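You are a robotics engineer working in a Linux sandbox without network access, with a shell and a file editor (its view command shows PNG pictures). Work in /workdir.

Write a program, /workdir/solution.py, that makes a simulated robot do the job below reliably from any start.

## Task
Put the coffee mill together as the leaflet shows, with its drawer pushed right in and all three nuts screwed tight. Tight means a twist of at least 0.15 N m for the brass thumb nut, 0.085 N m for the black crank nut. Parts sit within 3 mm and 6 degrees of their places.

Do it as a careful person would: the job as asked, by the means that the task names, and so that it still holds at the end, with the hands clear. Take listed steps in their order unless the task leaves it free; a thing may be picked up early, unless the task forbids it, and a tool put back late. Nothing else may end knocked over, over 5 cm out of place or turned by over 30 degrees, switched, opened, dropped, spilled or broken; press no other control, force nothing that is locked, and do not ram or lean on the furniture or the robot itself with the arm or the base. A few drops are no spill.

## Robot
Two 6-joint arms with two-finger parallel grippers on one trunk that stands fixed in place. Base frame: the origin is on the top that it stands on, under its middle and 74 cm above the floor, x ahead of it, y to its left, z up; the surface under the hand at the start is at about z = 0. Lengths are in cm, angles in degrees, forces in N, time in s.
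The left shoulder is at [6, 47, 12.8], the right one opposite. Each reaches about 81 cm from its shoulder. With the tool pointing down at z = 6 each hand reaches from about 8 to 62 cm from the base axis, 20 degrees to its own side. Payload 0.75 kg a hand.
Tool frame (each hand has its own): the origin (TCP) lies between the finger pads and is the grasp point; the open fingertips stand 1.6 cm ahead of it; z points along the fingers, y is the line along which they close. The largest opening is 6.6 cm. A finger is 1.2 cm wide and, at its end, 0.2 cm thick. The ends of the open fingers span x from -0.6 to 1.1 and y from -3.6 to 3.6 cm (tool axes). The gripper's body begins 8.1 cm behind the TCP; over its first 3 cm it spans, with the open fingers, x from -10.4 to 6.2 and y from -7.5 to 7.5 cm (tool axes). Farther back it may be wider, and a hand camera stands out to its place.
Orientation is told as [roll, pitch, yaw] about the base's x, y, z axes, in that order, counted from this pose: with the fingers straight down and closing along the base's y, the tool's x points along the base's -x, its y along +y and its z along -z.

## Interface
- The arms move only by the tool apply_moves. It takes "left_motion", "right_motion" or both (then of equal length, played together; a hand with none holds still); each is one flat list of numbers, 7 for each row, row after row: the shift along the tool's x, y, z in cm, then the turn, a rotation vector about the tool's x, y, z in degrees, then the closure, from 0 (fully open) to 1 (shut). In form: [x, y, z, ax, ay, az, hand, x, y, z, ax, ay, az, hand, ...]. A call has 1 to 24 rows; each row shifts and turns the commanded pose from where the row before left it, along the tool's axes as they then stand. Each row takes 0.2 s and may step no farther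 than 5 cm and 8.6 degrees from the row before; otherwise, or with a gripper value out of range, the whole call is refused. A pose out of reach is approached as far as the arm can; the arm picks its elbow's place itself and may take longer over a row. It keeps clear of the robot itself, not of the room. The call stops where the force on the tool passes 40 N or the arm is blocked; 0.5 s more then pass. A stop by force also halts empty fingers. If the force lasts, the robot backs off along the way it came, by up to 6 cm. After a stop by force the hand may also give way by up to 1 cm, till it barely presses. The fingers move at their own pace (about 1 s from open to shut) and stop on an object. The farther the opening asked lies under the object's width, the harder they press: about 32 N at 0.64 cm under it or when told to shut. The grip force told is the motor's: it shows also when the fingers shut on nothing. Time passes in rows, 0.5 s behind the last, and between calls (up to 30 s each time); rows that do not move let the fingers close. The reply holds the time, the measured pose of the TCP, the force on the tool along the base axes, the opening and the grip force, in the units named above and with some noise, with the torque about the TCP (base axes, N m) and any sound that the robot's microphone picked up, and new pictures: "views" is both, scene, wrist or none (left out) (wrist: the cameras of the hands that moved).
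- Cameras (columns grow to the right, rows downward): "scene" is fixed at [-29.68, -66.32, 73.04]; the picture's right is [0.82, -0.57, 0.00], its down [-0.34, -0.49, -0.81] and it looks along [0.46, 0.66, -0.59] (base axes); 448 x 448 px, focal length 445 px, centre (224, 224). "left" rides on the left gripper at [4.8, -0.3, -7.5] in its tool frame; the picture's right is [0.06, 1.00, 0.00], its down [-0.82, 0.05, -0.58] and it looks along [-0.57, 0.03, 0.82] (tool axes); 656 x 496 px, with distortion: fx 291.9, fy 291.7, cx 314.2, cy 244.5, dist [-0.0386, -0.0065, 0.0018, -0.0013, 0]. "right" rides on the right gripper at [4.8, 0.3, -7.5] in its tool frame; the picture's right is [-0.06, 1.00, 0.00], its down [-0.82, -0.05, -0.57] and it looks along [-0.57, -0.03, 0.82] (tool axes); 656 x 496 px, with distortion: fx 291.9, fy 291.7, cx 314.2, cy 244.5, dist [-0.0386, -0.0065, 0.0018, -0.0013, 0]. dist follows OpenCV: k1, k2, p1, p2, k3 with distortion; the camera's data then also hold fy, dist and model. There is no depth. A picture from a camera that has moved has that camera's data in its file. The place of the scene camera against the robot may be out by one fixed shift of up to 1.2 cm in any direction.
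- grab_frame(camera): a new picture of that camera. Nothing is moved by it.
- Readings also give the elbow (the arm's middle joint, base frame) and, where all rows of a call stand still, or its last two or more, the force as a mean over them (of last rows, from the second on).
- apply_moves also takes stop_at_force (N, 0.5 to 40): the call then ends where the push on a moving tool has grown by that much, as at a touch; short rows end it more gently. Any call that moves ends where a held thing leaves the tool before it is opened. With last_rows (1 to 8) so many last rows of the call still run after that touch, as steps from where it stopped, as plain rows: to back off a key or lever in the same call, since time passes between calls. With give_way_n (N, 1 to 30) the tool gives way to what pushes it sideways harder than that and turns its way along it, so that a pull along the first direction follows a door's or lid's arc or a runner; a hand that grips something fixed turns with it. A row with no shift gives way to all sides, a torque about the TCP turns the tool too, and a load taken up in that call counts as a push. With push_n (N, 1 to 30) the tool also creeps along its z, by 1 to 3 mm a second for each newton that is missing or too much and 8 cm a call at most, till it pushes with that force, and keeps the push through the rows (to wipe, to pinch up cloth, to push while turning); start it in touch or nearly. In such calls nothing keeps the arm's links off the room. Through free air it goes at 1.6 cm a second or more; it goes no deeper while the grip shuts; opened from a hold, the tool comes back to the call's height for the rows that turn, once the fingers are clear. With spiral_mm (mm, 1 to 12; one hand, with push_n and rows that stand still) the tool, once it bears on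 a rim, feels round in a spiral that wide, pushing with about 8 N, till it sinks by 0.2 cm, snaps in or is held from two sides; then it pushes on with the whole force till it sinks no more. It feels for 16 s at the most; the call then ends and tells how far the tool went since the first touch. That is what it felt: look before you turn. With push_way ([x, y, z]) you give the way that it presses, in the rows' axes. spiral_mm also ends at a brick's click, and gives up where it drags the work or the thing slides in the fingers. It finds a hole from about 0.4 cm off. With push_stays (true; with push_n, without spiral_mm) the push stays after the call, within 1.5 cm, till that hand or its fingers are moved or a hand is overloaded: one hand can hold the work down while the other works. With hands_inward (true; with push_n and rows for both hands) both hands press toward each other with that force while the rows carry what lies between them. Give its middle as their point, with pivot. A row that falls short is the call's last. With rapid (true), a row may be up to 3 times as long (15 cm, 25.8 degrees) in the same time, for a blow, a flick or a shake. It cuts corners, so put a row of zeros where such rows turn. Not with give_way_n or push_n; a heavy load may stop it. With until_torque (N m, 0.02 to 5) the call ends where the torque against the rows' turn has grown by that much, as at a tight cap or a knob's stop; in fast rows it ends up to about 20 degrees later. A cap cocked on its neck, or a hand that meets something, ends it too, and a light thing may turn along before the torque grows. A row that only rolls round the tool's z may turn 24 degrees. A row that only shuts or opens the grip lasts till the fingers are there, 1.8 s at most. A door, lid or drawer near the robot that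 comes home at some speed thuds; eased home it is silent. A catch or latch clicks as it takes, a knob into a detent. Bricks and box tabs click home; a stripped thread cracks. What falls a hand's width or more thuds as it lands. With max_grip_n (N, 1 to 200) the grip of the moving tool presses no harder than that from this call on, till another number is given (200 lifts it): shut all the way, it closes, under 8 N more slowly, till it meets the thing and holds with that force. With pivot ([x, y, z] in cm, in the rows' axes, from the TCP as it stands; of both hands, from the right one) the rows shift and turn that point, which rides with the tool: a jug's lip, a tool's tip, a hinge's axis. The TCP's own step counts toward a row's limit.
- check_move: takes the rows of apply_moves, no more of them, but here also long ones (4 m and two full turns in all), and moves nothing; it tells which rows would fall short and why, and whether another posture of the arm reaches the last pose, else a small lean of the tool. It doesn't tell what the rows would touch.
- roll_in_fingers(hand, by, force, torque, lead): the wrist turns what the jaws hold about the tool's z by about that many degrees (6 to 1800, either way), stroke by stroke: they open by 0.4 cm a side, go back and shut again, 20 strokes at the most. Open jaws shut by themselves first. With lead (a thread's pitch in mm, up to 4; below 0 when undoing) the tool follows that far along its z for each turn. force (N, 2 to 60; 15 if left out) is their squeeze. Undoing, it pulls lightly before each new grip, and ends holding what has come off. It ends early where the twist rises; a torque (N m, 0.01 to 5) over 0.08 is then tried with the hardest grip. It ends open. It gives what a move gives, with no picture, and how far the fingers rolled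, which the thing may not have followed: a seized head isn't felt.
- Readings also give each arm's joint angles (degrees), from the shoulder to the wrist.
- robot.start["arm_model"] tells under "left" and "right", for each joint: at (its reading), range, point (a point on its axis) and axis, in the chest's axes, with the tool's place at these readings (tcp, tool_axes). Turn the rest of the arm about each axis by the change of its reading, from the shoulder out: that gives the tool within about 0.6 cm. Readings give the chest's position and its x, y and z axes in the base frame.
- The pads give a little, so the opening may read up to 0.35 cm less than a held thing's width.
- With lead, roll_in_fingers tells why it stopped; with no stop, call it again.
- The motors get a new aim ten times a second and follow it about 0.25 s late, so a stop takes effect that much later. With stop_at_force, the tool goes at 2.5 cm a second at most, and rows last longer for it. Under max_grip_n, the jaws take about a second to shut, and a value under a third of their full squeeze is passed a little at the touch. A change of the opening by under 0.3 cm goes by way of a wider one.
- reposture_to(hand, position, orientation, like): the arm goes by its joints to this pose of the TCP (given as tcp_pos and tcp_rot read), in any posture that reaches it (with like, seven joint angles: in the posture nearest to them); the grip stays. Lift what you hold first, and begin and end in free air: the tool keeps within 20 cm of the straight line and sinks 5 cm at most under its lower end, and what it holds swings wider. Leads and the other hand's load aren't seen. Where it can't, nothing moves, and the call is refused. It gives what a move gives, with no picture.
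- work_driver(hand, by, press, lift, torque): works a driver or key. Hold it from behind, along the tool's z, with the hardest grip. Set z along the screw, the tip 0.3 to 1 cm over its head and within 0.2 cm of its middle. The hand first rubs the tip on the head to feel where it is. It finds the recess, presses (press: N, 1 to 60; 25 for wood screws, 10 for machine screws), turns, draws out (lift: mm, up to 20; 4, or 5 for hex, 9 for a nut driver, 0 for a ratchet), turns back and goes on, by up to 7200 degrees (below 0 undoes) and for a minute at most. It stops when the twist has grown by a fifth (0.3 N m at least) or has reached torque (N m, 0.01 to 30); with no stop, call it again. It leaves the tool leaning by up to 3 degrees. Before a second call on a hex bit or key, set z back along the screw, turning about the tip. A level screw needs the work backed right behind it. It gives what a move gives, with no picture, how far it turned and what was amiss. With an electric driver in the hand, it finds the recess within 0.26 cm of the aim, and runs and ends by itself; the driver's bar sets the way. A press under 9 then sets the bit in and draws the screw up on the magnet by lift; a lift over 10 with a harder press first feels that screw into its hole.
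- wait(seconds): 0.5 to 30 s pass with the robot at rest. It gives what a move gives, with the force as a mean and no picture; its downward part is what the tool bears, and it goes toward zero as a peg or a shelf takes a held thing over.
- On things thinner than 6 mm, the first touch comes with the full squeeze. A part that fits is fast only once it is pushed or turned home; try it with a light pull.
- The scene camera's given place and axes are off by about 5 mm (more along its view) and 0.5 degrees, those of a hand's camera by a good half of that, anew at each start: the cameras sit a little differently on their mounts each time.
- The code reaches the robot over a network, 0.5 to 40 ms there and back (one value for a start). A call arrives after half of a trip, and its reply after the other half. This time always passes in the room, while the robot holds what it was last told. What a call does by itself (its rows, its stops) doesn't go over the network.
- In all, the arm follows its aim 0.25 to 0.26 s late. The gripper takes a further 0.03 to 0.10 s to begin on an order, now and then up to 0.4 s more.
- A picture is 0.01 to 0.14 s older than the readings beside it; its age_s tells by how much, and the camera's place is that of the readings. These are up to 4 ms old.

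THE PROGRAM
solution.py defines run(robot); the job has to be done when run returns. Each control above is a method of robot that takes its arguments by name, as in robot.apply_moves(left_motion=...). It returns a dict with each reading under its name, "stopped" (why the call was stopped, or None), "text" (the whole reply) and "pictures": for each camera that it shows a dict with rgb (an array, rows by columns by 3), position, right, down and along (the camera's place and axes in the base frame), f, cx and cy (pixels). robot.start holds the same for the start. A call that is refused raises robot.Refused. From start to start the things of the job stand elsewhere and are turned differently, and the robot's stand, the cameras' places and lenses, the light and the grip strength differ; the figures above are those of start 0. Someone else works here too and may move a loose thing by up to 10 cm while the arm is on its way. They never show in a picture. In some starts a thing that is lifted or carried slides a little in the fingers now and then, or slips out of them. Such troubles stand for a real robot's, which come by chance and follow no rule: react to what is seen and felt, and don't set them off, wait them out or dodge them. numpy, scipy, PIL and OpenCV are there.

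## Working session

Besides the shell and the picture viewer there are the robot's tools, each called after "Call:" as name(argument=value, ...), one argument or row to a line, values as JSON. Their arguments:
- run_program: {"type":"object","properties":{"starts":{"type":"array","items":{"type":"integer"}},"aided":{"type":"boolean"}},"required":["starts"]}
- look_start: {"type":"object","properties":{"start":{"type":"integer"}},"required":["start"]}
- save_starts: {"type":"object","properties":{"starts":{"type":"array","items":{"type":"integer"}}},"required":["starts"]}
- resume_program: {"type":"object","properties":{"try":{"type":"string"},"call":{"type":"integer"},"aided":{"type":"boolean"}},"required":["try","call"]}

Start 0 reads:
t: 0.0
left_tcp_pos: [39.58, 47.02, 25.05]
left_tcp_rot: [0.1, 0.8, -0.2]
left_wrist_force: [1.0, -0.4, 0.5]
left_ft_torque: [0.01, 0.01, -0.02]
left_width: 6.58
left_finger_force: 0.1
left_joint angles: [0.0, -3.9, 0.0, 90.3, -0.1, 94.4, -0.2]
left_elbow: [9.8, 47.02, 42.97]
right_tcp_pos: [41.33, -41.45, 25.65]
right_tcp_rot: [-0.3, 0.7, 0.0]
right_wrist_force: [0.4, 0.4, 0.6]
right_ft_torque: [-0.02, 0.04, -0.03]
right_width: 6.59
right_finger_force: 0.1
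right_joint angles: [9.0, 0.4, 0.0, 84.1, -0.1, 96.2, 8.9]
right_elbow: [12.38, -46.37, 42.78]
chest position: [-0.0, -0.01, 12.81]
chest axes: [[1.0, 0.0, 0.0], [0.0, 1.0, 0.0], [0.0, 0.0, 1.0]]
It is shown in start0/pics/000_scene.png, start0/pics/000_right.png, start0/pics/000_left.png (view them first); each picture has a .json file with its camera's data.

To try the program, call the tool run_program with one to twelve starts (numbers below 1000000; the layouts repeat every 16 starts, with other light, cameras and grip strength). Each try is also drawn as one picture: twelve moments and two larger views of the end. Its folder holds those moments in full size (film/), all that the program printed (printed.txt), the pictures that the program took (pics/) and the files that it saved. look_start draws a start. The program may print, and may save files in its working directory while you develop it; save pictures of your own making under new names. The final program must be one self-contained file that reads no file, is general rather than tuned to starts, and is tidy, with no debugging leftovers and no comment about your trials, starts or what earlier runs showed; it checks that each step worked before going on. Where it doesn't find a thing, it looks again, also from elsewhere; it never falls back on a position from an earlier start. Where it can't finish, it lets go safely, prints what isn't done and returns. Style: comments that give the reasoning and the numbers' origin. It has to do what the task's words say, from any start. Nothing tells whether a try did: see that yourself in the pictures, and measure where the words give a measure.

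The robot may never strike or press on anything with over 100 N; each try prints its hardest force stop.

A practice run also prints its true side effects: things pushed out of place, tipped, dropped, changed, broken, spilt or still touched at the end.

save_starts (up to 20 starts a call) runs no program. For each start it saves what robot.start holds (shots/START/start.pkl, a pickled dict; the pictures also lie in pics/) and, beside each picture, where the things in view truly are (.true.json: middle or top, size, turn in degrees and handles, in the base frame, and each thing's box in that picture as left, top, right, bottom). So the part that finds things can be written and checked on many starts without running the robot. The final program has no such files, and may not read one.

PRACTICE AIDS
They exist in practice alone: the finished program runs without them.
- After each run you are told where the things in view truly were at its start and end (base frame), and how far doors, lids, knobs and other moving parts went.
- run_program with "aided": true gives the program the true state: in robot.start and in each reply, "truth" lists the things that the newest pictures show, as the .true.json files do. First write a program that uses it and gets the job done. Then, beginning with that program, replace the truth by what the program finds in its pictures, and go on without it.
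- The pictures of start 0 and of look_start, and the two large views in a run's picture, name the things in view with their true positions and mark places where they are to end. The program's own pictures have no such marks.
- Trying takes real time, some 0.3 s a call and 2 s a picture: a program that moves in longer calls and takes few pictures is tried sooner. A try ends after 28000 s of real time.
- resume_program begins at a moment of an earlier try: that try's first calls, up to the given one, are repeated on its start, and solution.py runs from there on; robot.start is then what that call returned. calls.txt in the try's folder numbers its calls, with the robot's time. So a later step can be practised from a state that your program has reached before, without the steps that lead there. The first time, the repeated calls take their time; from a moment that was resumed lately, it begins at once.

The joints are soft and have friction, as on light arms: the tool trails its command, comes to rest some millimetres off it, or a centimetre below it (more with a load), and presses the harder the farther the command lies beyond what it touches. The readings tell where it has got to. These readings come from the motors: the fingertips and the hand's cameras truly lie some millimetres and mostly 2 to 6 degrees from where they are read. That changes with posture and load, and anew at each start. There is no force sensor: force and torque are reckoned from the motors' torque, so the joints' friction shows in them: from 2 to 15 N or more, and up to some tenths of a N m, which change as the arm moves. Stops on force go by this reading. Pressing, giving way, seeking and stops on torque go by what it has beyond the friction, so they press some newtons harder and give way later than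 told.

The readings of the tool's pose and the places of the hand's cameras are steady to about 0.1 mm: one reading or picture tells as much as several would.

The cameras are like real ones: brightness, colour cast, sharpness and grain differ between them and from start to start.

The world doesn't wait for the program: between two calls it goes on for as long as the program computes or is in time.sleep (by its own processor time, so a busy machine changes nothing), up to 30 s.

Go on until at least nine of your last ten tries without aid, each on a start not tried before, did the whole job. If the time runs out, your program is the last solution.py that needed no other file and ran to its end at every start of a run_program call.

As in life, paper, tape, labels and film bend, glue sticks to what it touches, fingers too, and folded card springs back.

```bash
cd /workdir; ls -laR . | head -50; cat start0/pics/*.json; nproc; free -g; python3 -c "import cv2, scipy, numpy; print(cv2.__version__, scipy.__version__, numpy.__version__)"
```

```text
.:
total 16
drwxr-xr-x  4 agent agent 4096 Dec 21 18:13 .
drwxr-xr-x 22 root  root  4096 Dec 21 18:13 ..
drwxr-xr-x  2 agent agent 4096 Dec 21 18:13 pics
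drwxr-xr-x  3 agent agent 4096 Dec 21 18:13 start0

./pics:
total 8
drwxr-xr-x 2 agent agent 4096 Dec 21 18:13 .
drwxr-xr-x 4 agent agent 4096 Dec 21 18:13 ..

./start0:
total 12
drwxr-xr-x 3 agent agent 4096 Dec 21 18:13 .
drwxr-xr-x 4 agent agent 4096 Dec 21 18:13 ..
drwxr-xr-x 2 agent agent 4096 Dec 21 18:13 pics

./start0/pics:
total 976
drwxr-xr-x 2 agent agent   4096 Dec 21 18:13 .
drwxr-xr-x 3 agent agent   4096 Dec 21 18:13 ..
-rw-r--r-- 1 agent agent    274 Jan  1  1970 000_left.json
-rw-r--r-- 1 agent agent 317860 Jan  1  1970 000_left.png
-rw-r--r-- 1 agent agent    277 Jan  1  1970 000_right.json
-rw-r--r-- 1 agent agent 358765 Jan  1  1970 000_right.png
-rw-r--r-- 1 agent agent    196 Jan  1  1970 000_scene.json
-rw-r--r-- 1 agent agent 296552 Jan  1  1970 000_scene.png
{"position": [34.93, 46.7, 32.59], "right": [-0.0558, 0.9985, 0.0014], "down": [0.8244, 0.0452, 0.5642], "along": [0.5633, 0.0326, -0.8256], "f": 291.9, "cx": 314.2, "cy": 244.5, "fy": 291.7, "dist": [-0.0386, -0.0065, 0.0018, -0.0013, 0], "model": "radial", "age_s": 0.039}{"position": [36.67, -41.12, 33.28], "right": [0.0605, 0.9981, -0.0065], "down": [0.8238, -0.0463, 0.5651], "along": [0.5637, -0.0395, -0.825], "f": 291.9, "cx": 314.2, "cy": 244.5, "fy": 291.7, "dist": [-0.0386, -0.0065, 0.0018, -0.0013, 0], "model": "radial", "age_s": 0.022}{"position": [-29.68, -66.32, 73.04], "right": [0.8224, -0.5689, 0.0], "down": [-0.3367, -0.4868, -0.806], "along": [0.4585, 0.6629, -0.5919], "f": 445.2, "cx": 224.0, "cy": 224.0, "age_s": 0.038}2
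               total        used        free      shared  buff/cache   available
Mem:               3           0           3           0           0           3
Swap:              0           0           0
4.12.0 1.16.1 2.3.5
```

View /workdir/start0/pics/000_scene.png

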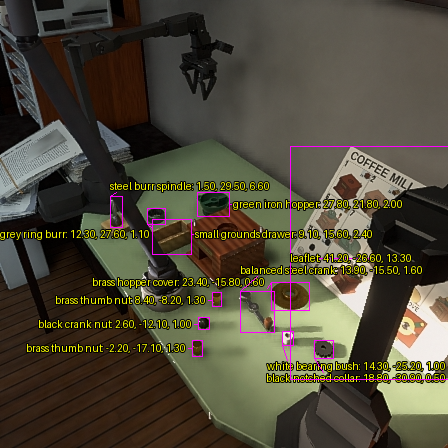

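View /workdir/start0/pics/000_right.png

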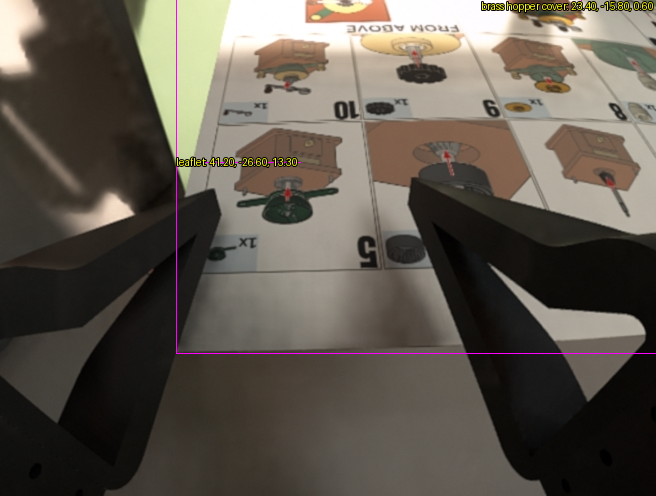

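View /workdir/start0/pics/000_left.png

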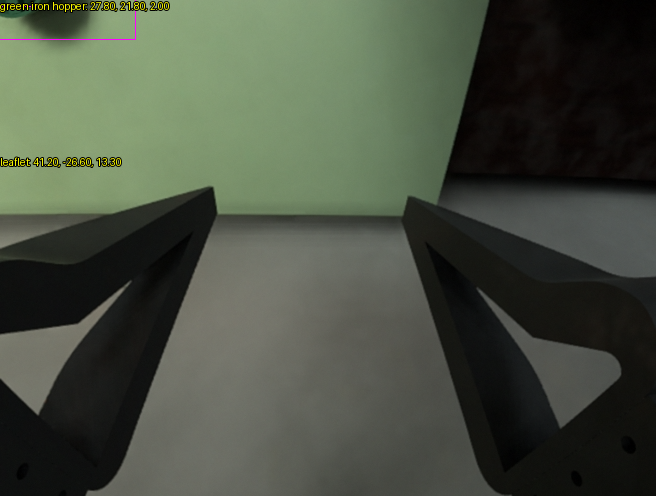

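Call:
save_starts(
  starts=[0,1,2,3,4,5,6,7,8,9,10,11,12,13,14,15],
)

```text
shots/0: start.pkl, pics/000_scene.true.json, pics/000_right.true.json, pics/000_left.true.json
shots/1: start.pkl, pics/000_scene.true.json, pics/000_right.true.json, pics/000_left.true.json
shots/2: start.pkl, pics/000_scene.true.json, pics/000_right.true.json, pics/000_left.true.json
shots/3: start.pkl, pics/000_scene.true.json, pics/000_right.true.json, pics/000_left.true.json
shots/4: start.pkl, pics/000_scene.true.json, pics/000_right.true.json, pics/000_left.true.json
shots/5: start.pkl, pics/000_scene.true.json, pics/000_right.true.json, pics/000_left.true.json
shots/6: start.pkl, pics/000_scene.true.json, pics/000_right.true.json, pics/000_left.true.json
shots/7: start.pkl, pics/000_scene.true.json, pics/000_right.true.json, pics/000_left.true.json
shots/8: start.pkl, pics/000_scene.true.json, pics/000_right.true.json, pics/000_left.true.json
shots/9: start.pkl, pics/000_scene.true.json, pics/000_right.true.json, pics/000_left.true.json
shots/10: start.pkl, pics/000_scene.true.json, pics/000_right.true.json, pics/000_left.true.json
shots/11: start.pkl, pics/000_scene.true.json, pics/000_right.true.json, pics/000_left.true.json
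shots/12: start.pkl, pics/000_scene.true.json, pics/000_right.true.json, pics/000_left.true.json
shots/13: start.pkl, pics/000_scene.true.json, pics/000_right.true.json, pics/000_left.true.json
shots/14: start.pkl, pics/000_scene.true.json, pics/000_right.true.json, pics/000_left.true.json
shots/15: start.pkl, pics/000_scene.true.json, pics/000_right.true.json, pics/000_left.true.json
```

Call:
look_start(
  start=1,
)

```text
t: 0.0
left_tcp_pos: [39.68, 46.94, 29.82]
left_tcp_rot: [0.1, 0.8, 0.0]
left_wrist_force: [0.2, -0.1, 0.7]
left_ft_torque: [0.05, 0.0, -0.01]
left_width: 6.59
left_finger_force: 0.0
left_joint angles: [0.2, -2.3, 0.0, 79.2, -0.1, 103.9, 0.1]
left_elbow: [10.67, 46.8, 43.19]
right_tcp_pos: [33.98, -32.93, 30.4]
right_tcp_rot: [-0.4, 0.6, 0.0]
right_wrist_force: [0.4, 0.5, 0.6]
right_ft_torque: [0.0, -0.01, -0.03]
right_width: 6.6
right_finger_force: 0.1
right_joint angles: [26.8, -6.7, 0.0, 83.0, -0.1, 104.4, 26.7]
right_elbow: [8.25, -45.95, 43.07]
chest position: [-0.0, -0.02, 12.82]
chest axes: [[1.0, 0.0, 0.0], [0.0, 1.0, 0.0], [0.0, 0.0, 1.0]]
pictures: runs/002_start1/pics/000_scene.png, runs/002_start1/pics/000_right.png, runs/002_start1/pics/000_left.png
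```

```bash
cd /workdir; cat shots/0/pics/000_scene.true.json; echo; cat shots/0/pics/000_right.true.json; echo; python3 -c "
import pickle
d=pickle.load(open('shots/0/start.pkl','rb'))
for k,v in d.items():
    if k=='pictures':
        for c,p in v.items(): print(c,{a:(b.shape if a=='rgb' else b) for a,b in p.items()})
    else: print(k,repr(v))
"; ls -R shots/0 runs
```

```text
{"time_s": 0.0, "things": [{"name": "small grounds drawer", "centre": [9.1, 15.6, 2.4], "size": [6.6, 13.0, 4.7], "yaw": -88.0, "tilt": 0, "foot_top_z": [0.0, 4.7], "box": [152, 219, 191, 254]}, {"name": "steel burr spindle", "centre": [1.5, 29.5, 6.6], "size": [3.1, 3.1, 11.8], "yaw": -79.0, "tilt": 0, "foot_top_z": [0.7, 12.6], "box": [110, 196, 122, 227]}, {"name": "grey ring burr", "centre": [12.3, 27.6, 1.1], "size": [4.8, 4.8, 2.2], "yaw": -86.0, "tilt": 0, "foot_top_z": [0.0, 2.2], "box": [147, 208, 165, 224]}, {"name": "green iron hopper", "centre": [27.8, 21.8, 2.0], "size": [18.0, 8.4, 4.0], "yaw": -92.0, "tilt": 0, "foot_top_z": [0.0, 4.0], "box": [197, 192, 229, 216]}, {"name": "white bearing bush", "centre": [14.3, -25.2, 1.0], "size": [2.2, 2.2, 2.0], "yaw": -126.0, "tilt": 0, "foot_top_z": [0.0, 2.0], "box": [282, 331, 293, 345]}, {"name": "brass hopper cover", "centre": [23.4, -15.8, 0.6], "size": [8.6, 8.6, 1.2], "yaw": -102.0, "tilt": 0, "foot_top_z": [0.0, 1.2], "box": [271, 282, 309, 310]}, {"name": "black notched collar", "centre": [18.8, -30.9, 0.5], "size": [3.6, 3.6, 0.9], "yaw": -74.0, "tilt": 0, "foot_top_z": [0.0, 0.9], "box": [314, 340, 333, 358]}, {"name": "balanced steel crank", "centre": [13.9, -15.5, 1.6], "size": [12.2, 2.6, 3.1], "yaw": -98.0, "tilt": 0, "foot_top_z": [0.0, 3.1], "box": [240, 291, 274, 332]}, {"name": "brass thumb nut", "centre": [8.4, -8.2,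 1.3], "size": [2.1, 2.1, 2.6], "yaw": -90.0, "tilt": 0, "foot_top_z": [0.0, 2.7], "box": [212, 292, 221, 306]}, {"name": "brass thumb nut", "centre": [-2.2, -17.1, 1.3], "size": [2.1, 2.1, 2.6], "yaw": -64.0, "tilt": 0, "foot_top_z": [0.0, 2.7], "box": [192, 340, 202, 356]}, {"name": "black crank nut", "centre": [2.6, -12.1, 1.0], "size": [2.3, 2.3, 2.0], "yaw": -107.0, "tilt": 0, "foot_top_z": [0.0, 2.0], "box": [198, 317, 209, 329]}, {"name": "leaflet", "centre": [41.2, -26.6, 13.3], "size": [42.0, 19.3, 26.5], "yaw": -93.0, "tilt": 0, "foot_top_z": [0.0, 26.5], "box": [290, 146, 448, 379]}]}
{"time_s": 0.0, "things": [{"name": "small grounds drawer", "centre": [9.1, 15.6, 2.4], "size": [6.6, 13.0, 4.7], "yaw": -88.0, "tilt": 0, "foot_top_z": [0.0, 4.7]}, {"name": "steel burr spindle", "centre": [1.5, 29.5, 6.6], "size": [3.1, 3.1, 11.8], "yaw": -79.0, "tilt": 0, "foot_top_z": [0.7, 12.6]}, {"name": "grey ring burr", "centre": [12.3, 27.6, 1.1], "size": [4.8, 4.8, 2.2], "yaw": -86.0, "tilt": 0, "foot_top_z": [0.0, 2.2]}, {"name": "green iron hopper", "centre": [27.8, 21.8, 2.0], "size": [18.0, 8.4, 4.0], "yaw": -92.0, "tilt": 0, "foot_top_z": [0.0, 4.0]}, {"name": "white bearing bush", "centre": [14.3, -25.2, 1.0], "size": [2.2, 2.2, 2.0], "yaw": -126.0, "tilt": 0, "foot_top_z": [0.0, 2.0]}, {"name": "brass hopper cover", "centre": [23.4, -15.8, 0.6], "size": [8.6, 8.6, 1.2], "yaw": -102.0, "tilt": 0, "foot_top_z": [0.0, 1.2], "box": [563, -75, 600, -56]}, {"name": "black notched collar", "centre": [18.8, -30.9, 0.5], "size": [3.6, 3.6, 0.9], "yaw": -74.0, "tilt": 0, "foot_top_z": [0.0, 0.9]}, {"name": "balanced steel crank", "centre": [13.9, -15.5, 1.6], "size": [12.2, 2.6, 3.1], "yaw": -98.0, "tilt": 0, "foot_top_z": [0.0, 3.1]}, {"name": "brass thumb nut", "centre":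 [8.4, -8.2, 1.3], "size": [2.1, 2.1, 2.6], "yaw": -90.0, "tilt": 0, "foot_top_z": [0.0, 2.7]}, {"name": "brass thumb nut", "centre": [-2.2, -17.1, 1.3], "size": [2.1, 2.1, 2.6], "yaw": -64.0, "tilt": 0, "foot_top_z": [0.0, 2.7]}, {"name": "black crank nut", "centre": [2.6, -12.1, 1.0], "size": [2.3, 2.3, 2.0], "yaw": -107.0, "tilt": 0, "foot_top_z": [0.0, 2.0]}, {"name": "leaflet", "centre": [41.2, -26.6, 13.3], "size": [42.0, 19.3, 26.5], "yaw": -93.0, "tilt": 0, "foot_top_z": [0.0, 26.5], "box": [176, -34, 723, 353]}]}
stopped None
text 't: 0.0\nleft_tcp_pos: [39.58, 47.02, 25.05]\nleft_tcp_rot: [0.1, 0.8, -0.2]\nleft_wrist_force: [1.0, -0.4, 0.5]\nleft_ft_torque: [0.01, 0.01, -0.02]\nleft_width: 6.58\nleft_finger_force: 0.1\nleft_joint angles: [0.0, -3.9, 0.0, 90.3, -0.1, 94.4, -0.2]\nleft_elbow: [9.8, 47.02, 42.97]\nright_tcp_pos: [41.33, -41.45, 25.65]\nright_tcp_rot: [-0.3, 0.7, 0.0]\nright_wrist_force: [0.4, 0.4, 0.6]\nright_ft_torque: [-0.02, 0.04, -0.03]\nright_width: 6.59\nright_finger_force: 0.1\nright_joint angles: [9.0, 0.4, 0.0, 84.1, -0.1, 96.2, 8.9]\nright_elbow: [12.38, -46.37, 42.78]\nchest position: [-0.0, -0.01, 12.81]\nchest axes: [[1.0, 0.0, 0.0], [0.0, 1.0, 0.0], [0.0, 0.0, 1.0]]'
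t 0.0
left_tcp_pos [39.58, 47.02, 25.05]
left_tcp_rot [0.1, 0.8, -0.2]
left_wrist_force [1.0, -0.4, 0.5]
left_ft_torque [0.01, 0.01, -0.02]
left_width 6.58
left_finger_force 0.1
left_joint angles [0.0, -3.9, 0.0, 90.3, -0.1, 94.4, -0.2]
left_elbow [9.8, 47.02, 42.97]
right_tcp_pos [41.33, -41.45, 25.65]
right_tcp_rot [-0.3, 0.7, 0.0]
right_wrist_force [0.4, 0.4, 0.6]
right_ft_torque [-0.02, 0.04, -0.03]
right_width 6.59
right_finger_force 0.1
right_joint angles [9.0, 0.4, 0.0, 84.1, -0.1, 96.2, 8.9]
right_elbow [12.38, -46.37, 42.78]
chest position [-0.0, -0.01, 12.81]
chest axes [[1.0, 0.0, 0.0], [0.0, 1.0, 0.0], [0.0, 0.0, 1.0]]
scene {'position': array([-29.68, -66.32,  73.04]), 'right': array([ 0.8224, -0.5689,  0.    ]), 'down': array([-0.3367, -0.4868, -0.806 ]), 'along': array([ 0.4585,  0.6629, -0.5919]), 'f': 445.2, 'cx': 224.0, 'cy': 224.0, 'age_s': 0.038, 'rgb': (448, 448, 3)}
right {'position': array([ 36.67, -41.12,  33.28]), 'right': array([ 0.0605,  0.9981, -0.0065]), 'down': array([ 0.8238, -0.0463,  0.5651]), 'along': array([ 0.5637, -0.0395, -0.825 ]), 'f': 291.9, 'cx': 314.2, 'cy': 244.5, 'fy': 291.7, 'dist': array([-0.0386, -0.0065,  0.0018, -0.0013,  0.    ]), 'model': 'radial', 'age_s': 0.022, 'rgb': (496, 656, 3)}
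left {'position': array([34.93, 46.7 , 32.59]), 'right': array([-0.0558,  0.9985,  0.0014]), 'down': array([0.8244, 0.0452, 0.5642]), 'along': array([ 0.5633,  0.0326, -0.8256]), 'f': 291.9, 'cx': 314.2, 'cy': 244.5, 'fy': 291.7, 'dist': array([-0.0386, -0.0065,  0.0018, -0.0013,  0.    ]), 'model': 'radial', 'age_s': 0.039, 'rgb': (496, 656, 3)}
arm_model {'left': {'at': [0.01, -3.88, 0.0, 90.28, -0.09, 94.4, -0.19], 'range': [[-175.0, 175.0], [-104.0, 70.0], [0.0, 0.0], [2.0, 178.0], [-175.0, 175.0], [-105.0, 126.0], [-175.0, 175.0]], 'point': [[6.0, 47.0, -4.8], [6.0, 47.0, 0.0], [6.0, 47.0, 0.0], [9.91, 47.0, 30.34], [29.87, 46.99, 31.59], [39.85, 46.99, 32.22], [39.71, 47.01, 21.75]], 'axis': [[0.0, 0.0, -1.0], [0.0003, 1.0, 0.0], [0.0, 0.0, 0.0], [0.0003, 1.0, 0.0], [-0.998, 0.0003, -0.0627], [0.0002, 1.0, 0.0016], [0.014, -0.0016, 0.9999]], 'slides': [False, False, False, False, False, False, False], 'tcp': [39.58, 47.02, 12.25], 'tool_axes': [[-0.9999, 0.0026, 0.0132], [0.0027, 1.0, 0.0016], [-0.0132, 0.0016, -0.9999]]}, 'right': {'at': [8.98, 0.43, 0.0, 84.14, -0.13, 96.24, 8.89], 'range': [[-175.0, 175.0], [-104.0, 70.0], [0.0, 0.0], [2.0, 178.0], [-175.0, 175.0], [-105.0, 126.0], [-175.0, 175.0]], 'point': [[6.0, -47.0, -4.8], [6.0, -47.0, 0.0], [6.0, -47.0, 0.0], [12.1, -46.04, 29.96], [31.77, -42.93, 31.85], [41.6, -41.37, 32.8], [41.46, -41.42, 22.33]], 'axis': [[0.0, 0.0, 1.0], [-0.1561, 0.9877, 0.0], [0.0, 0.0, 0.0], [-0.1561, 0.9877, 0.0], [0.9833, 0.1554, 0.0947], [-0.1559, 0.9878, -0.0023], [-0.0135, -0.0045, -0.9999]], 'slides': [False, False, False, False, False, False, False], 'tcp': [41.34, -41.46, 12.83], 'tool_axes': [[-0.9999, -0.0005, 0.0127], [-0.0006, 1.0, -0.0045], [-0.0127, -0.0045, -0.9999]]}}
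runs:
002_start1

runs/002_start1:
pics

runs/002_start1/pics:
000_left.json
000_left.png
000_right.json
000_right.png
000_scene.json
000_scene.png

shots/0:
pics
start.pkl

shots/0/pics:
000_left.json
000_left.png
000_left.true.json
000_right.json
000_right.png
000_right.true.json
000_scene.json
000_scene.png
000_scene.true.json
```

```bash
cd /workdir; mkdir -p tmp; python3 -c "
import cv2,numpy as np
for b in range(4):
    ims=[cv2.resize(cv2.imread(f'shots/{i}/pics/000_scene.png'),None,fx=1.7,fy=1.7,interpolation=cv2.INTER_CUBIC) for i in range(b*4,b*4+4)]
    cv2.imwrite(f'tmp/scenes{b}.png',np.vstack([np.hstack(ims[:2]),np.hstack(ims[2:])]))
"
```

```text
(no output)
```

View /workdir/tmp/scenes0.png

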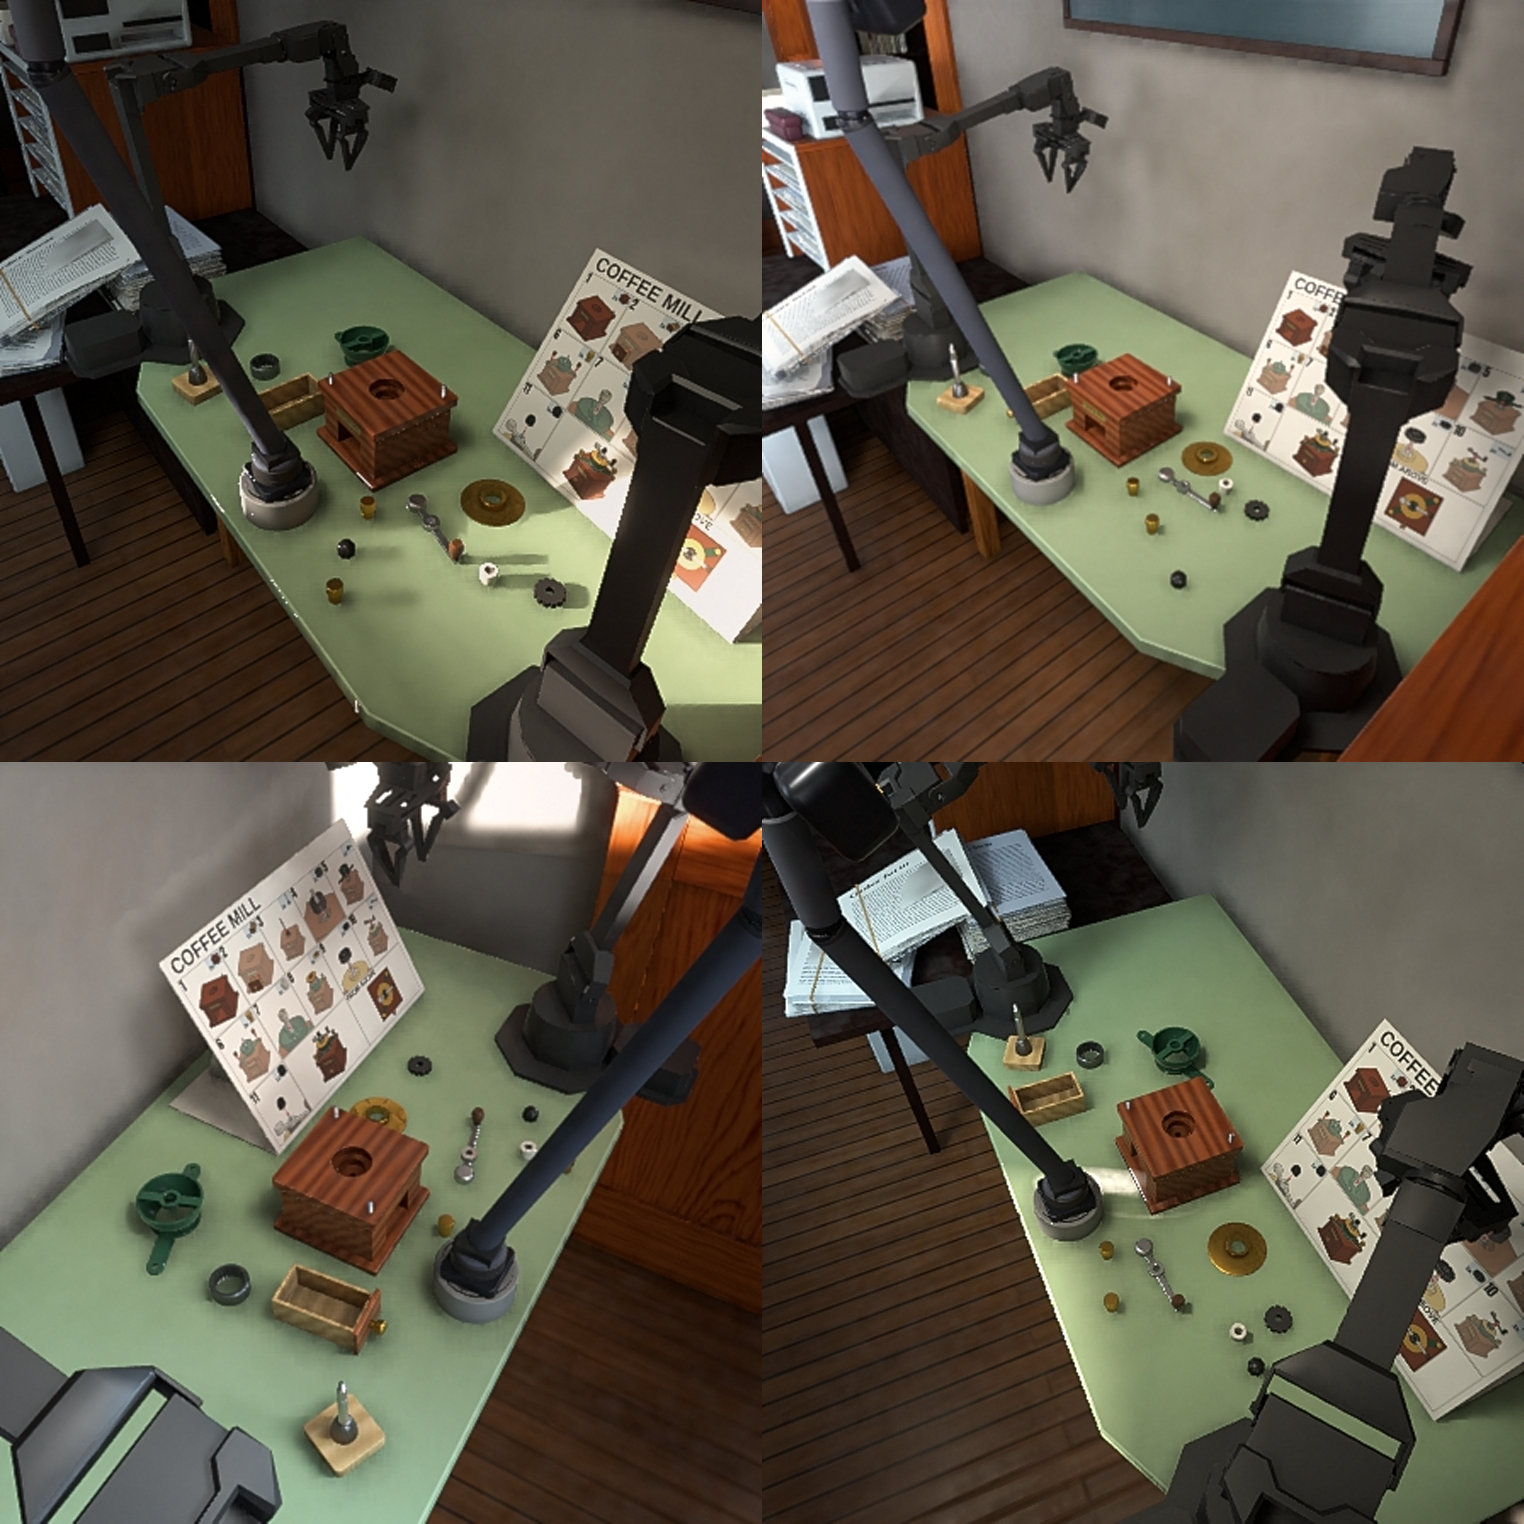

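```bash
cd /workdir; python3 -c "
import json
names=None
for i in range(16):
    d=json.load(open(f'shots/{i}/pics/000_scene.true.json'))['things']
    print(i,' | '.join('%s %.0f,%.0f,%.0f'%(t['name'].split()[-1][:4],t['centre'][0],t['centre'][1],t['yaw']) for t in d))
import collections
s=collections.defaultdict(set)
for i in range(16):
    for t in json.load(open(f'shots/{i}/pics/000_scene.true.json'))['things']:
        s[t['name']].add((tuple(t['size']),tuple(t['foot_top_z'])))
for k,v in s.items(): print(k,v)
import pickle
for i in range(16):
    d=pickle.load(open(f'shots/{i}/start.pkl','rb'))
    p=d['pictures']
    print(i,d['left_tcp_pos'],d['right_tcp_pos'],p['scene']['position'],p['scene']['f'],p['left']['f'],p['left']['cx'],p['left']['cy'],p['right']['f'])
"
```

```text
0 draw 9,16,-88 | spin 2,30,-79 | burr 12,28,-86 | hopp 28,22,-92 | bush 14,-25,-126 | cove 23,-16,-102 | coll 19,-31,-74 | cran 14,-16,-98 | nut 8,-8,-90 | nut -2,-17,-64 | nut 3,-12,-107 | leaf 41,-27,-93
1 draw 10,17,-90 | spin 1,29,-66 | hopp 24,23,-95 | bush 20,-21,-92 | cove 24,-13,-86 | coll 20,-27,-92 | cran 16,-17,-87 | nut 9,-11,-103 | nut 6,-19,-110 | nut 2,-28,-71 | leaf 41,-31,-88
2 draw 12,12,-85 | spin 4,24,-113 | burr 25,14,-57 | hopp 38,9,-70 | bush 2,-23,-126 | cove 24,-19,-105 | coll 23,-32,-65 | cran 10,-20,-76 | nut 7,-6,-68 | nut 5,-30,-62 | leaf 41,-28,-91 | case 18,-3,-90
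3 draw 2,20,-91 | spin 4,32,-118 | burr 14,28,-81 | hopp 27,22,-69 | bush 14,-27,-66 | cove 20,-15,-97 | coll 20,-27,-70 | cran 8,-15,-86 | nut 3,-9,-94 | nut 0,-16,-70 | nut 14,-32,-100 | leaf 40,-25,-87 | bloc 4,32,-118 | case 18,2,-90
4 draw 6,17,-83 | spin 5,27,-115 | burr 14,27,-72 | hopp 32,24,-91 | bush 12,-28,-101 | cove 23,-17,-92 | coll 20,-30,-109 | cran 12,-15,-123 | nut 7,-6,-63 | nut -1,-19,-72 | nut 1,-25,-54 | leaf 41,-31,-91
5 draw 13,18,-92 | spin 6,35,-58 | burr 20,29,-60 | hopp 37,14,-57 | bush 5,-25,-109 | cove 20,-15,-101 | coll 21,-31,-115 | cran 9,-16,-111 | nut 1,-9,-82 | nut -4,-16,-87 | nut 9,-32,-80 | leaf 41,-22,-87 | bloc 6,35,-58
6 draw 9,17,-118 | burr 14,29,-112 | hopp 38,10,-101 | bush 7,-23,-108 | cove 24,-17,-96 | coll 24,-30,-99 | cran 16,-18,-93 | nut 9,-14,-74 | nut 2,-20,-117 | nut 0,-27,-56 | leaf 41,-32,-92
7 draw 8,13,-105 | spin -1,24,-82 | burr 23,18,-91 | hopp 35,6,-84 | bush -0,-26,-73 | cove 24,-19,-89 | coll 20,-31,-76 | cran 15,-20,-100 | nut 6,-6,-89 | nut 7,-27,-122 | nut 5,-19,-69 | leaf 42,-33,-88
8 draw 16,16,-90 | spin 1,22,-63 | burr 18,24,-104 | hopp 37,11,-91 | bush 18,-37,-106 | cove 25,-18,-98 | coll 24,-33,-58 | cran 13,-24,-117 | nut 12,-13,-71 | nut 3,-11,-117 | nut 1,-31,-59 | leaf 42,-27,-90
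9 draw 3,12,-89 | spin -1,25,-63 | burr 10,28,-119 | hopp 28,21,-99 | bush 13,-33,-90 | cove 22,-22,-104 | coll 21,-34,-72 | cran 10,-23,-115 | nut 4,-8,-116 | nut 3,-34,-98 | leaf 41,-35,-93 | case 18,-3,-90
10 draw 10,18,-101 | spin 0,31,-92 | burr 9,28,-94 | hopp 25,22,-98 | bush 25,-27,-113 | cove 36,-2,-111 | coll 25,-16,-101 | cran 14,-18,-95 | nut 2,-8,-65 | nut 1,-16,-61 | nut 10,-32,-85 | case 18,2,-90 | leaf 41,-31,-93
11 draw 13,17,-65 | spin 5,31,-95 | burr 25,32,-61 | hopp 34,16,-87 | bush 3,-26,-53 | cove 22,-17,-114 | coll 23,-28,-75 | cran 10,-15,-100 | nut 8,-5,-96 | nut -3,-17,-65 | nut 8,-30,-64 | leaf 40,-24,-89
12 draw 14,17,-86 | spin 6,32,-81 | burr 20,26,-53 | hopp 36,16,-119 | bush 20,-30,-115 | cove 23,-14,-88 | coll 25,-27,-74 | cran 12,-16,-104 | nut 6,-14,-79 | nut 1,-18,-84 | nut 6,-25,-84 | leaf 40,-16,-92
13 draw 10,18,-86 | spin 6,29,-73 | burr 16,30,-88 | hopp 26,22,-90 | bush 13,-29,-63 | cove 21,-13,-78 | coll 20,-25,-89 | cran 10,-14,-83 | nut 8,2,-94 | nut -0,-10,-121 | case 18,2,-90 | leaf 41,-24,-94 | bloc 6,29,-73
14 draw 8,16,-85 | spin 3,26,-84 | burr 15,33,-89 | hopp 33,14,-98 | bush -0,-23,-101 | cove 21,-16,-82 | coll 17,-28,-94 | cran 12,-16,-96 | nut -2,-17,-125 | leaf 39,-29,-91
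15 draw 2,10,-91 | spin 6,31,-106 | burr 16,30,-89 | hopp 26,22,-88 | bush 16,-33,-91 | cove 22,-17,-73 | coll 21,-29,-75 | cran 12,-15,-81 | nut 3,-13,-124 | nut 5,-20,-96 | nut 7,-28,-75 | leaf 40,-23,-92
small grounds drawer {((6.6, 13.0, 4.7), (0.0, 4.7))}
steel burr spindle {((3.1, 3.1, 11.8), (0.7, 12.6))}
grey ring burr {((4.8, 4.8, 2.2), (0.0, 2.2))}
green iron hopper {((18.0, 8.4, 4.0), (0.0, 4.0))}
white bearing bush {((2.2, 2.2, 2.0), (0.0, 2.0))}
brass hopper cover {((8.6, 8.6, 1.2), (0.0, 1.2))}
black notched collar {((3.6, 3.6, 0.9), (0.0, 0.9))}
balanced steel crank {((12.2, 2.6, 3.1), (0.0, 3.1))}
brass thumb nut {((2.1, 2.1, 2.6), (0.0, 2.7))}
black crank nut {((2.3, 2.3, 2.0), (0.0, 2.0))}
leaflet {((42.0, 19.3, 26.5), (0.0, 26.5))}
cherry mill case {((15.0, 15.0, 11.7), (0.0, 11.7))}
beech spindle block {((6.4, 6.4, 1.8), (0.0, 1.8))}
0 [39.58, 47.02, 25.05] [41.33, -41.45, 25.65] [-29.68 -66.32  73.04] 445.2 291.9 314.2 244.5 291.9
1 [39.68, 46.94, 29.82] [33.98, -32.93, 30.4] [-38.91 -66.79  71.38] 374.1 291.9 314.2 244.5 291.9
2 [30.07, 46.99, 32.5] [26.76, -32.2, 33.22] [-17.86  56.33  90.57] 517.7 291.9 314.2 244.5 291.9
3 [30.06, 47.0, 32.04] [27.07, -31.89, 32.52] [-10.89 -54.59  95.42] 427.2 291.9 314.2 244.5 291.9
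4 [30.08, 47.04, 32.5] [25.4, -33.29, 36.11] [-38.81  92.88 101.95] 593.2 291.9 314.2 244.5 291.9
5 [30.06, 47.0, 32.54] [30.05, -46.99, 32.05] [-17.77 -48.89  97.35] 472.9 291.9 314.2 244.5 291.9
6 [30.06, 47.02, 32.5] [25.67, -33.05, 34.87] [-23.09 -55.51  88.03] 393.3 291.9 314.2 244.5 291.9
7 [30.02, 46.98, 31.13] [26.49, -41.27, 31.56] [-14.05 -58.9   95.31] 418.6 291.9 314.2 244.5 291.9
8 [39.62, 47.08, 25.21] [30.27, -45.15, 25.76] [-28.62 -42.41  94.19] 424.0 291.9 314.2 244.5 291.9
9 [39.64, 46.95, 25.1] [33.02, -40.48, 25.68] [-20.01  55.88  98.11] 547.0 291.9 314.2 244.5 291.9
10 [28.81, 1.55, 25.04] [28.67, -20.76, 30.51] [-39.03 -63.38  71.18] 366.2 291.9 314.2 244.5 291.9
11 [39.67, 46.97, 28.29] [37.24, -32.64, 28.91] [-32.33 -13.22 142.24] 594.4 291.9 314.2 244.5 291.9
12 [39.67, 46.96, 28.27] [36.35, -46.66, 28.78] [-29.92 -58.52  87.04] 392.6 291.9 314.2 244.5 291.9
13 [28.63, 3.68, 27.89] [29.73, -29.45, 30.69] [-22.91  49.31  84.79] 518.6 291.9 314.2 244.5 291.9
14 [39.66, 47.04, 27.39] [36.19, -44.81, 27.94] [-34.79  46.9   95.5 ] 521.8 291.9 314.2 244.5 291.9
15 [39.67, 47.09, 27.68] [28.48, -43.27, 28.28] [-24.77  50.3  100.01] 530.2 291.9 314.2 244.5 291.9
```

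View /workdir/tmp/scenes3.png

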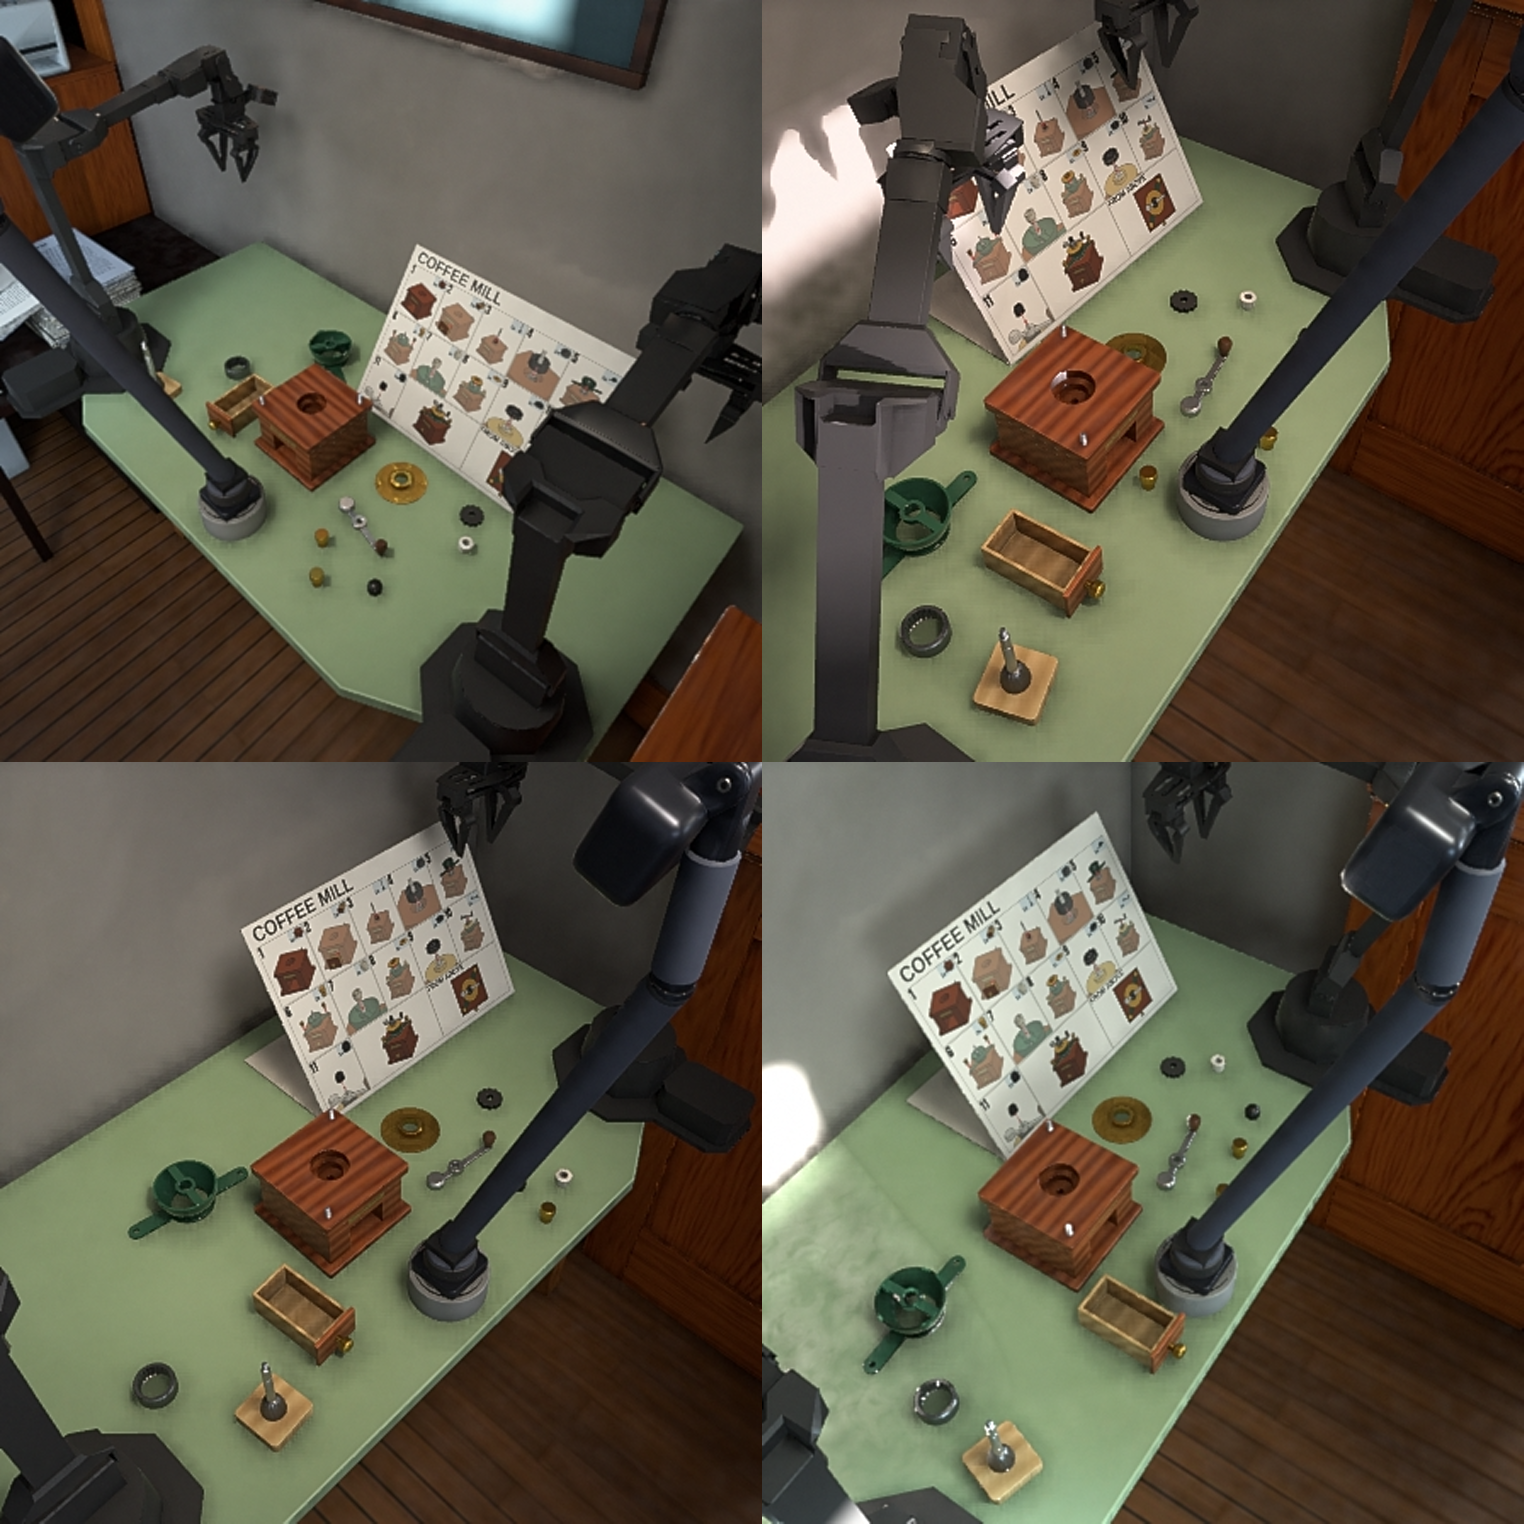

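View /workdir/runs/002_start1/pics/000_right.png

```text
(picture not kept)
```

```bash
mkdir -p /workdir/dev; cd /workdir; cat > dev/lib0.py <<'EOF'
import numpy as np, time, pickle, json
from scipy.spatial.transform import Rotation as Rot
R0=np.diag([-1.,1,-1])
def RPY(r): return Rot.from_euler('xyz',r,degrees=True).as_matrix()@R0
def toRPY(R): return Rot.from_matrix(R@R0).as_euler('xyz',degrees=True)
np.set_printoptions(precision=2,suppress=True,linewidth=200)
class B:
    def __init__(s,robot):
        s.r=robot; s.last=robot.start; s.g={'left':0.,'right':0.}; s.n=0; s.log=[]
        for h in s.g:
            if s.last[h+'_finger_force']>3: s.g[h]=1.
    def pose(s,h): return np.array(s.last[h+'_tcp_pos']),RPY(s.last[h+'_tcp_rot'])
    def call(s,name,**k):
        o=getattr(s.r,name)(**k); s.n+=1
        if 'left_tcp_pos' in o: s.last=o
        return o
    def rows(s,h,p,R,g=None,step=3.,ang=7.,n=None,frm=None):
        p0,Q0=frm or s.pose(h)
        R=Q0 if R is None else (RPY(R) if np.ndim(R)==1 else R)
        p=np.array(p,float)
        rv=Rot.from_matrix(Q0.T@R).as_rotvec()
        n=n or max(1,int(np.ceil(max(np.linalg.norm(p-p0)/step,np.degrees(np.linalg.norm(rv))/ang))))
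        if g is not None: s.g[h]=g
        out=[];Q=Q0
        for i in range(n):
            out.append(list(Q.T@(p-p0)/n)+list(np.degrees(rv)/n)+[s.g[h]])
            Q=Q@Rot.from_rotvec(rv/n).as_matrix()
        return out
    def play(s,h,rows,**k):
        while rows:
            part,rows=rows[:24],rows[24:]
            kk=dict(k)
            if rows: kk.pop('views',None)
            o=s.call('apply_moves',**{h+'_motion':[float(v) for r in part for v in r]},**kk)
            if o['stopped']: print('STOP',o['stopped']); break
        return o
    def go(s,h,p,R=None,g=None,step=3.,ang=7.,n=None,**k):
        return s.play(h,s.rows(h,p,R,g,step,ang,n),**k)
    def show(s,h,tag=''):
        o=s.last
        print(s.n,tag,'t',o['t'],o[h+'_tcp_pos'],o[h+'_tcp_rot'],'F',o[h+'_wrist_force'],'T',o[h+'_ft_torque'],'w',o[h+'_width'],o[h+'_finger_force'],'q',o[h+'_joint angles'])
    def snap(s,cam,tag=''):
        o=s.call('grab_frame',camera=cam)
        return o
EOF
cat > dev/e1.py <<'EOF'
def run(robot):
    b=B(robot)
    h='right'
    print([m for m in dir(robot)])
    for p,R in [((22,-32,30),(0,0,0)),((30,-14,24),(0,-40,0)),((30,-26,24),(0,-40,0)),((30,-38,24),(0,-40,0)),((27,-38,17),(0,-40,0)),((27,-26,17),(0,-40,0)),((27,-16,17),(0,-40,0)),((23,-26,25),(0,-50,0)),((20,-20,20),(0,0,0)),((10,-20,15),(0,0,45))]:
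        o=b.go(h,p,R); b.show(h,str((p,R)))
        o=b.snap(h)
    print(o.keys()); print(o['text'])
    h='left'
    for p,R in [((20,25,25),(0,0,0)),((18,15,22),(0,0,-45)),((18,5,20),(0,0,-70)),((14,14,14),(0,0,-70))]:
        o=b.go(h,p,R); b.show(h,str((p,R)))
        o=b.snap(h)
    o=b.snap('scene')
    print(o.get('truth'))
EOF
cat dev/lib0.py dev/e1.py > solution.py
```

```text
(no output)
```

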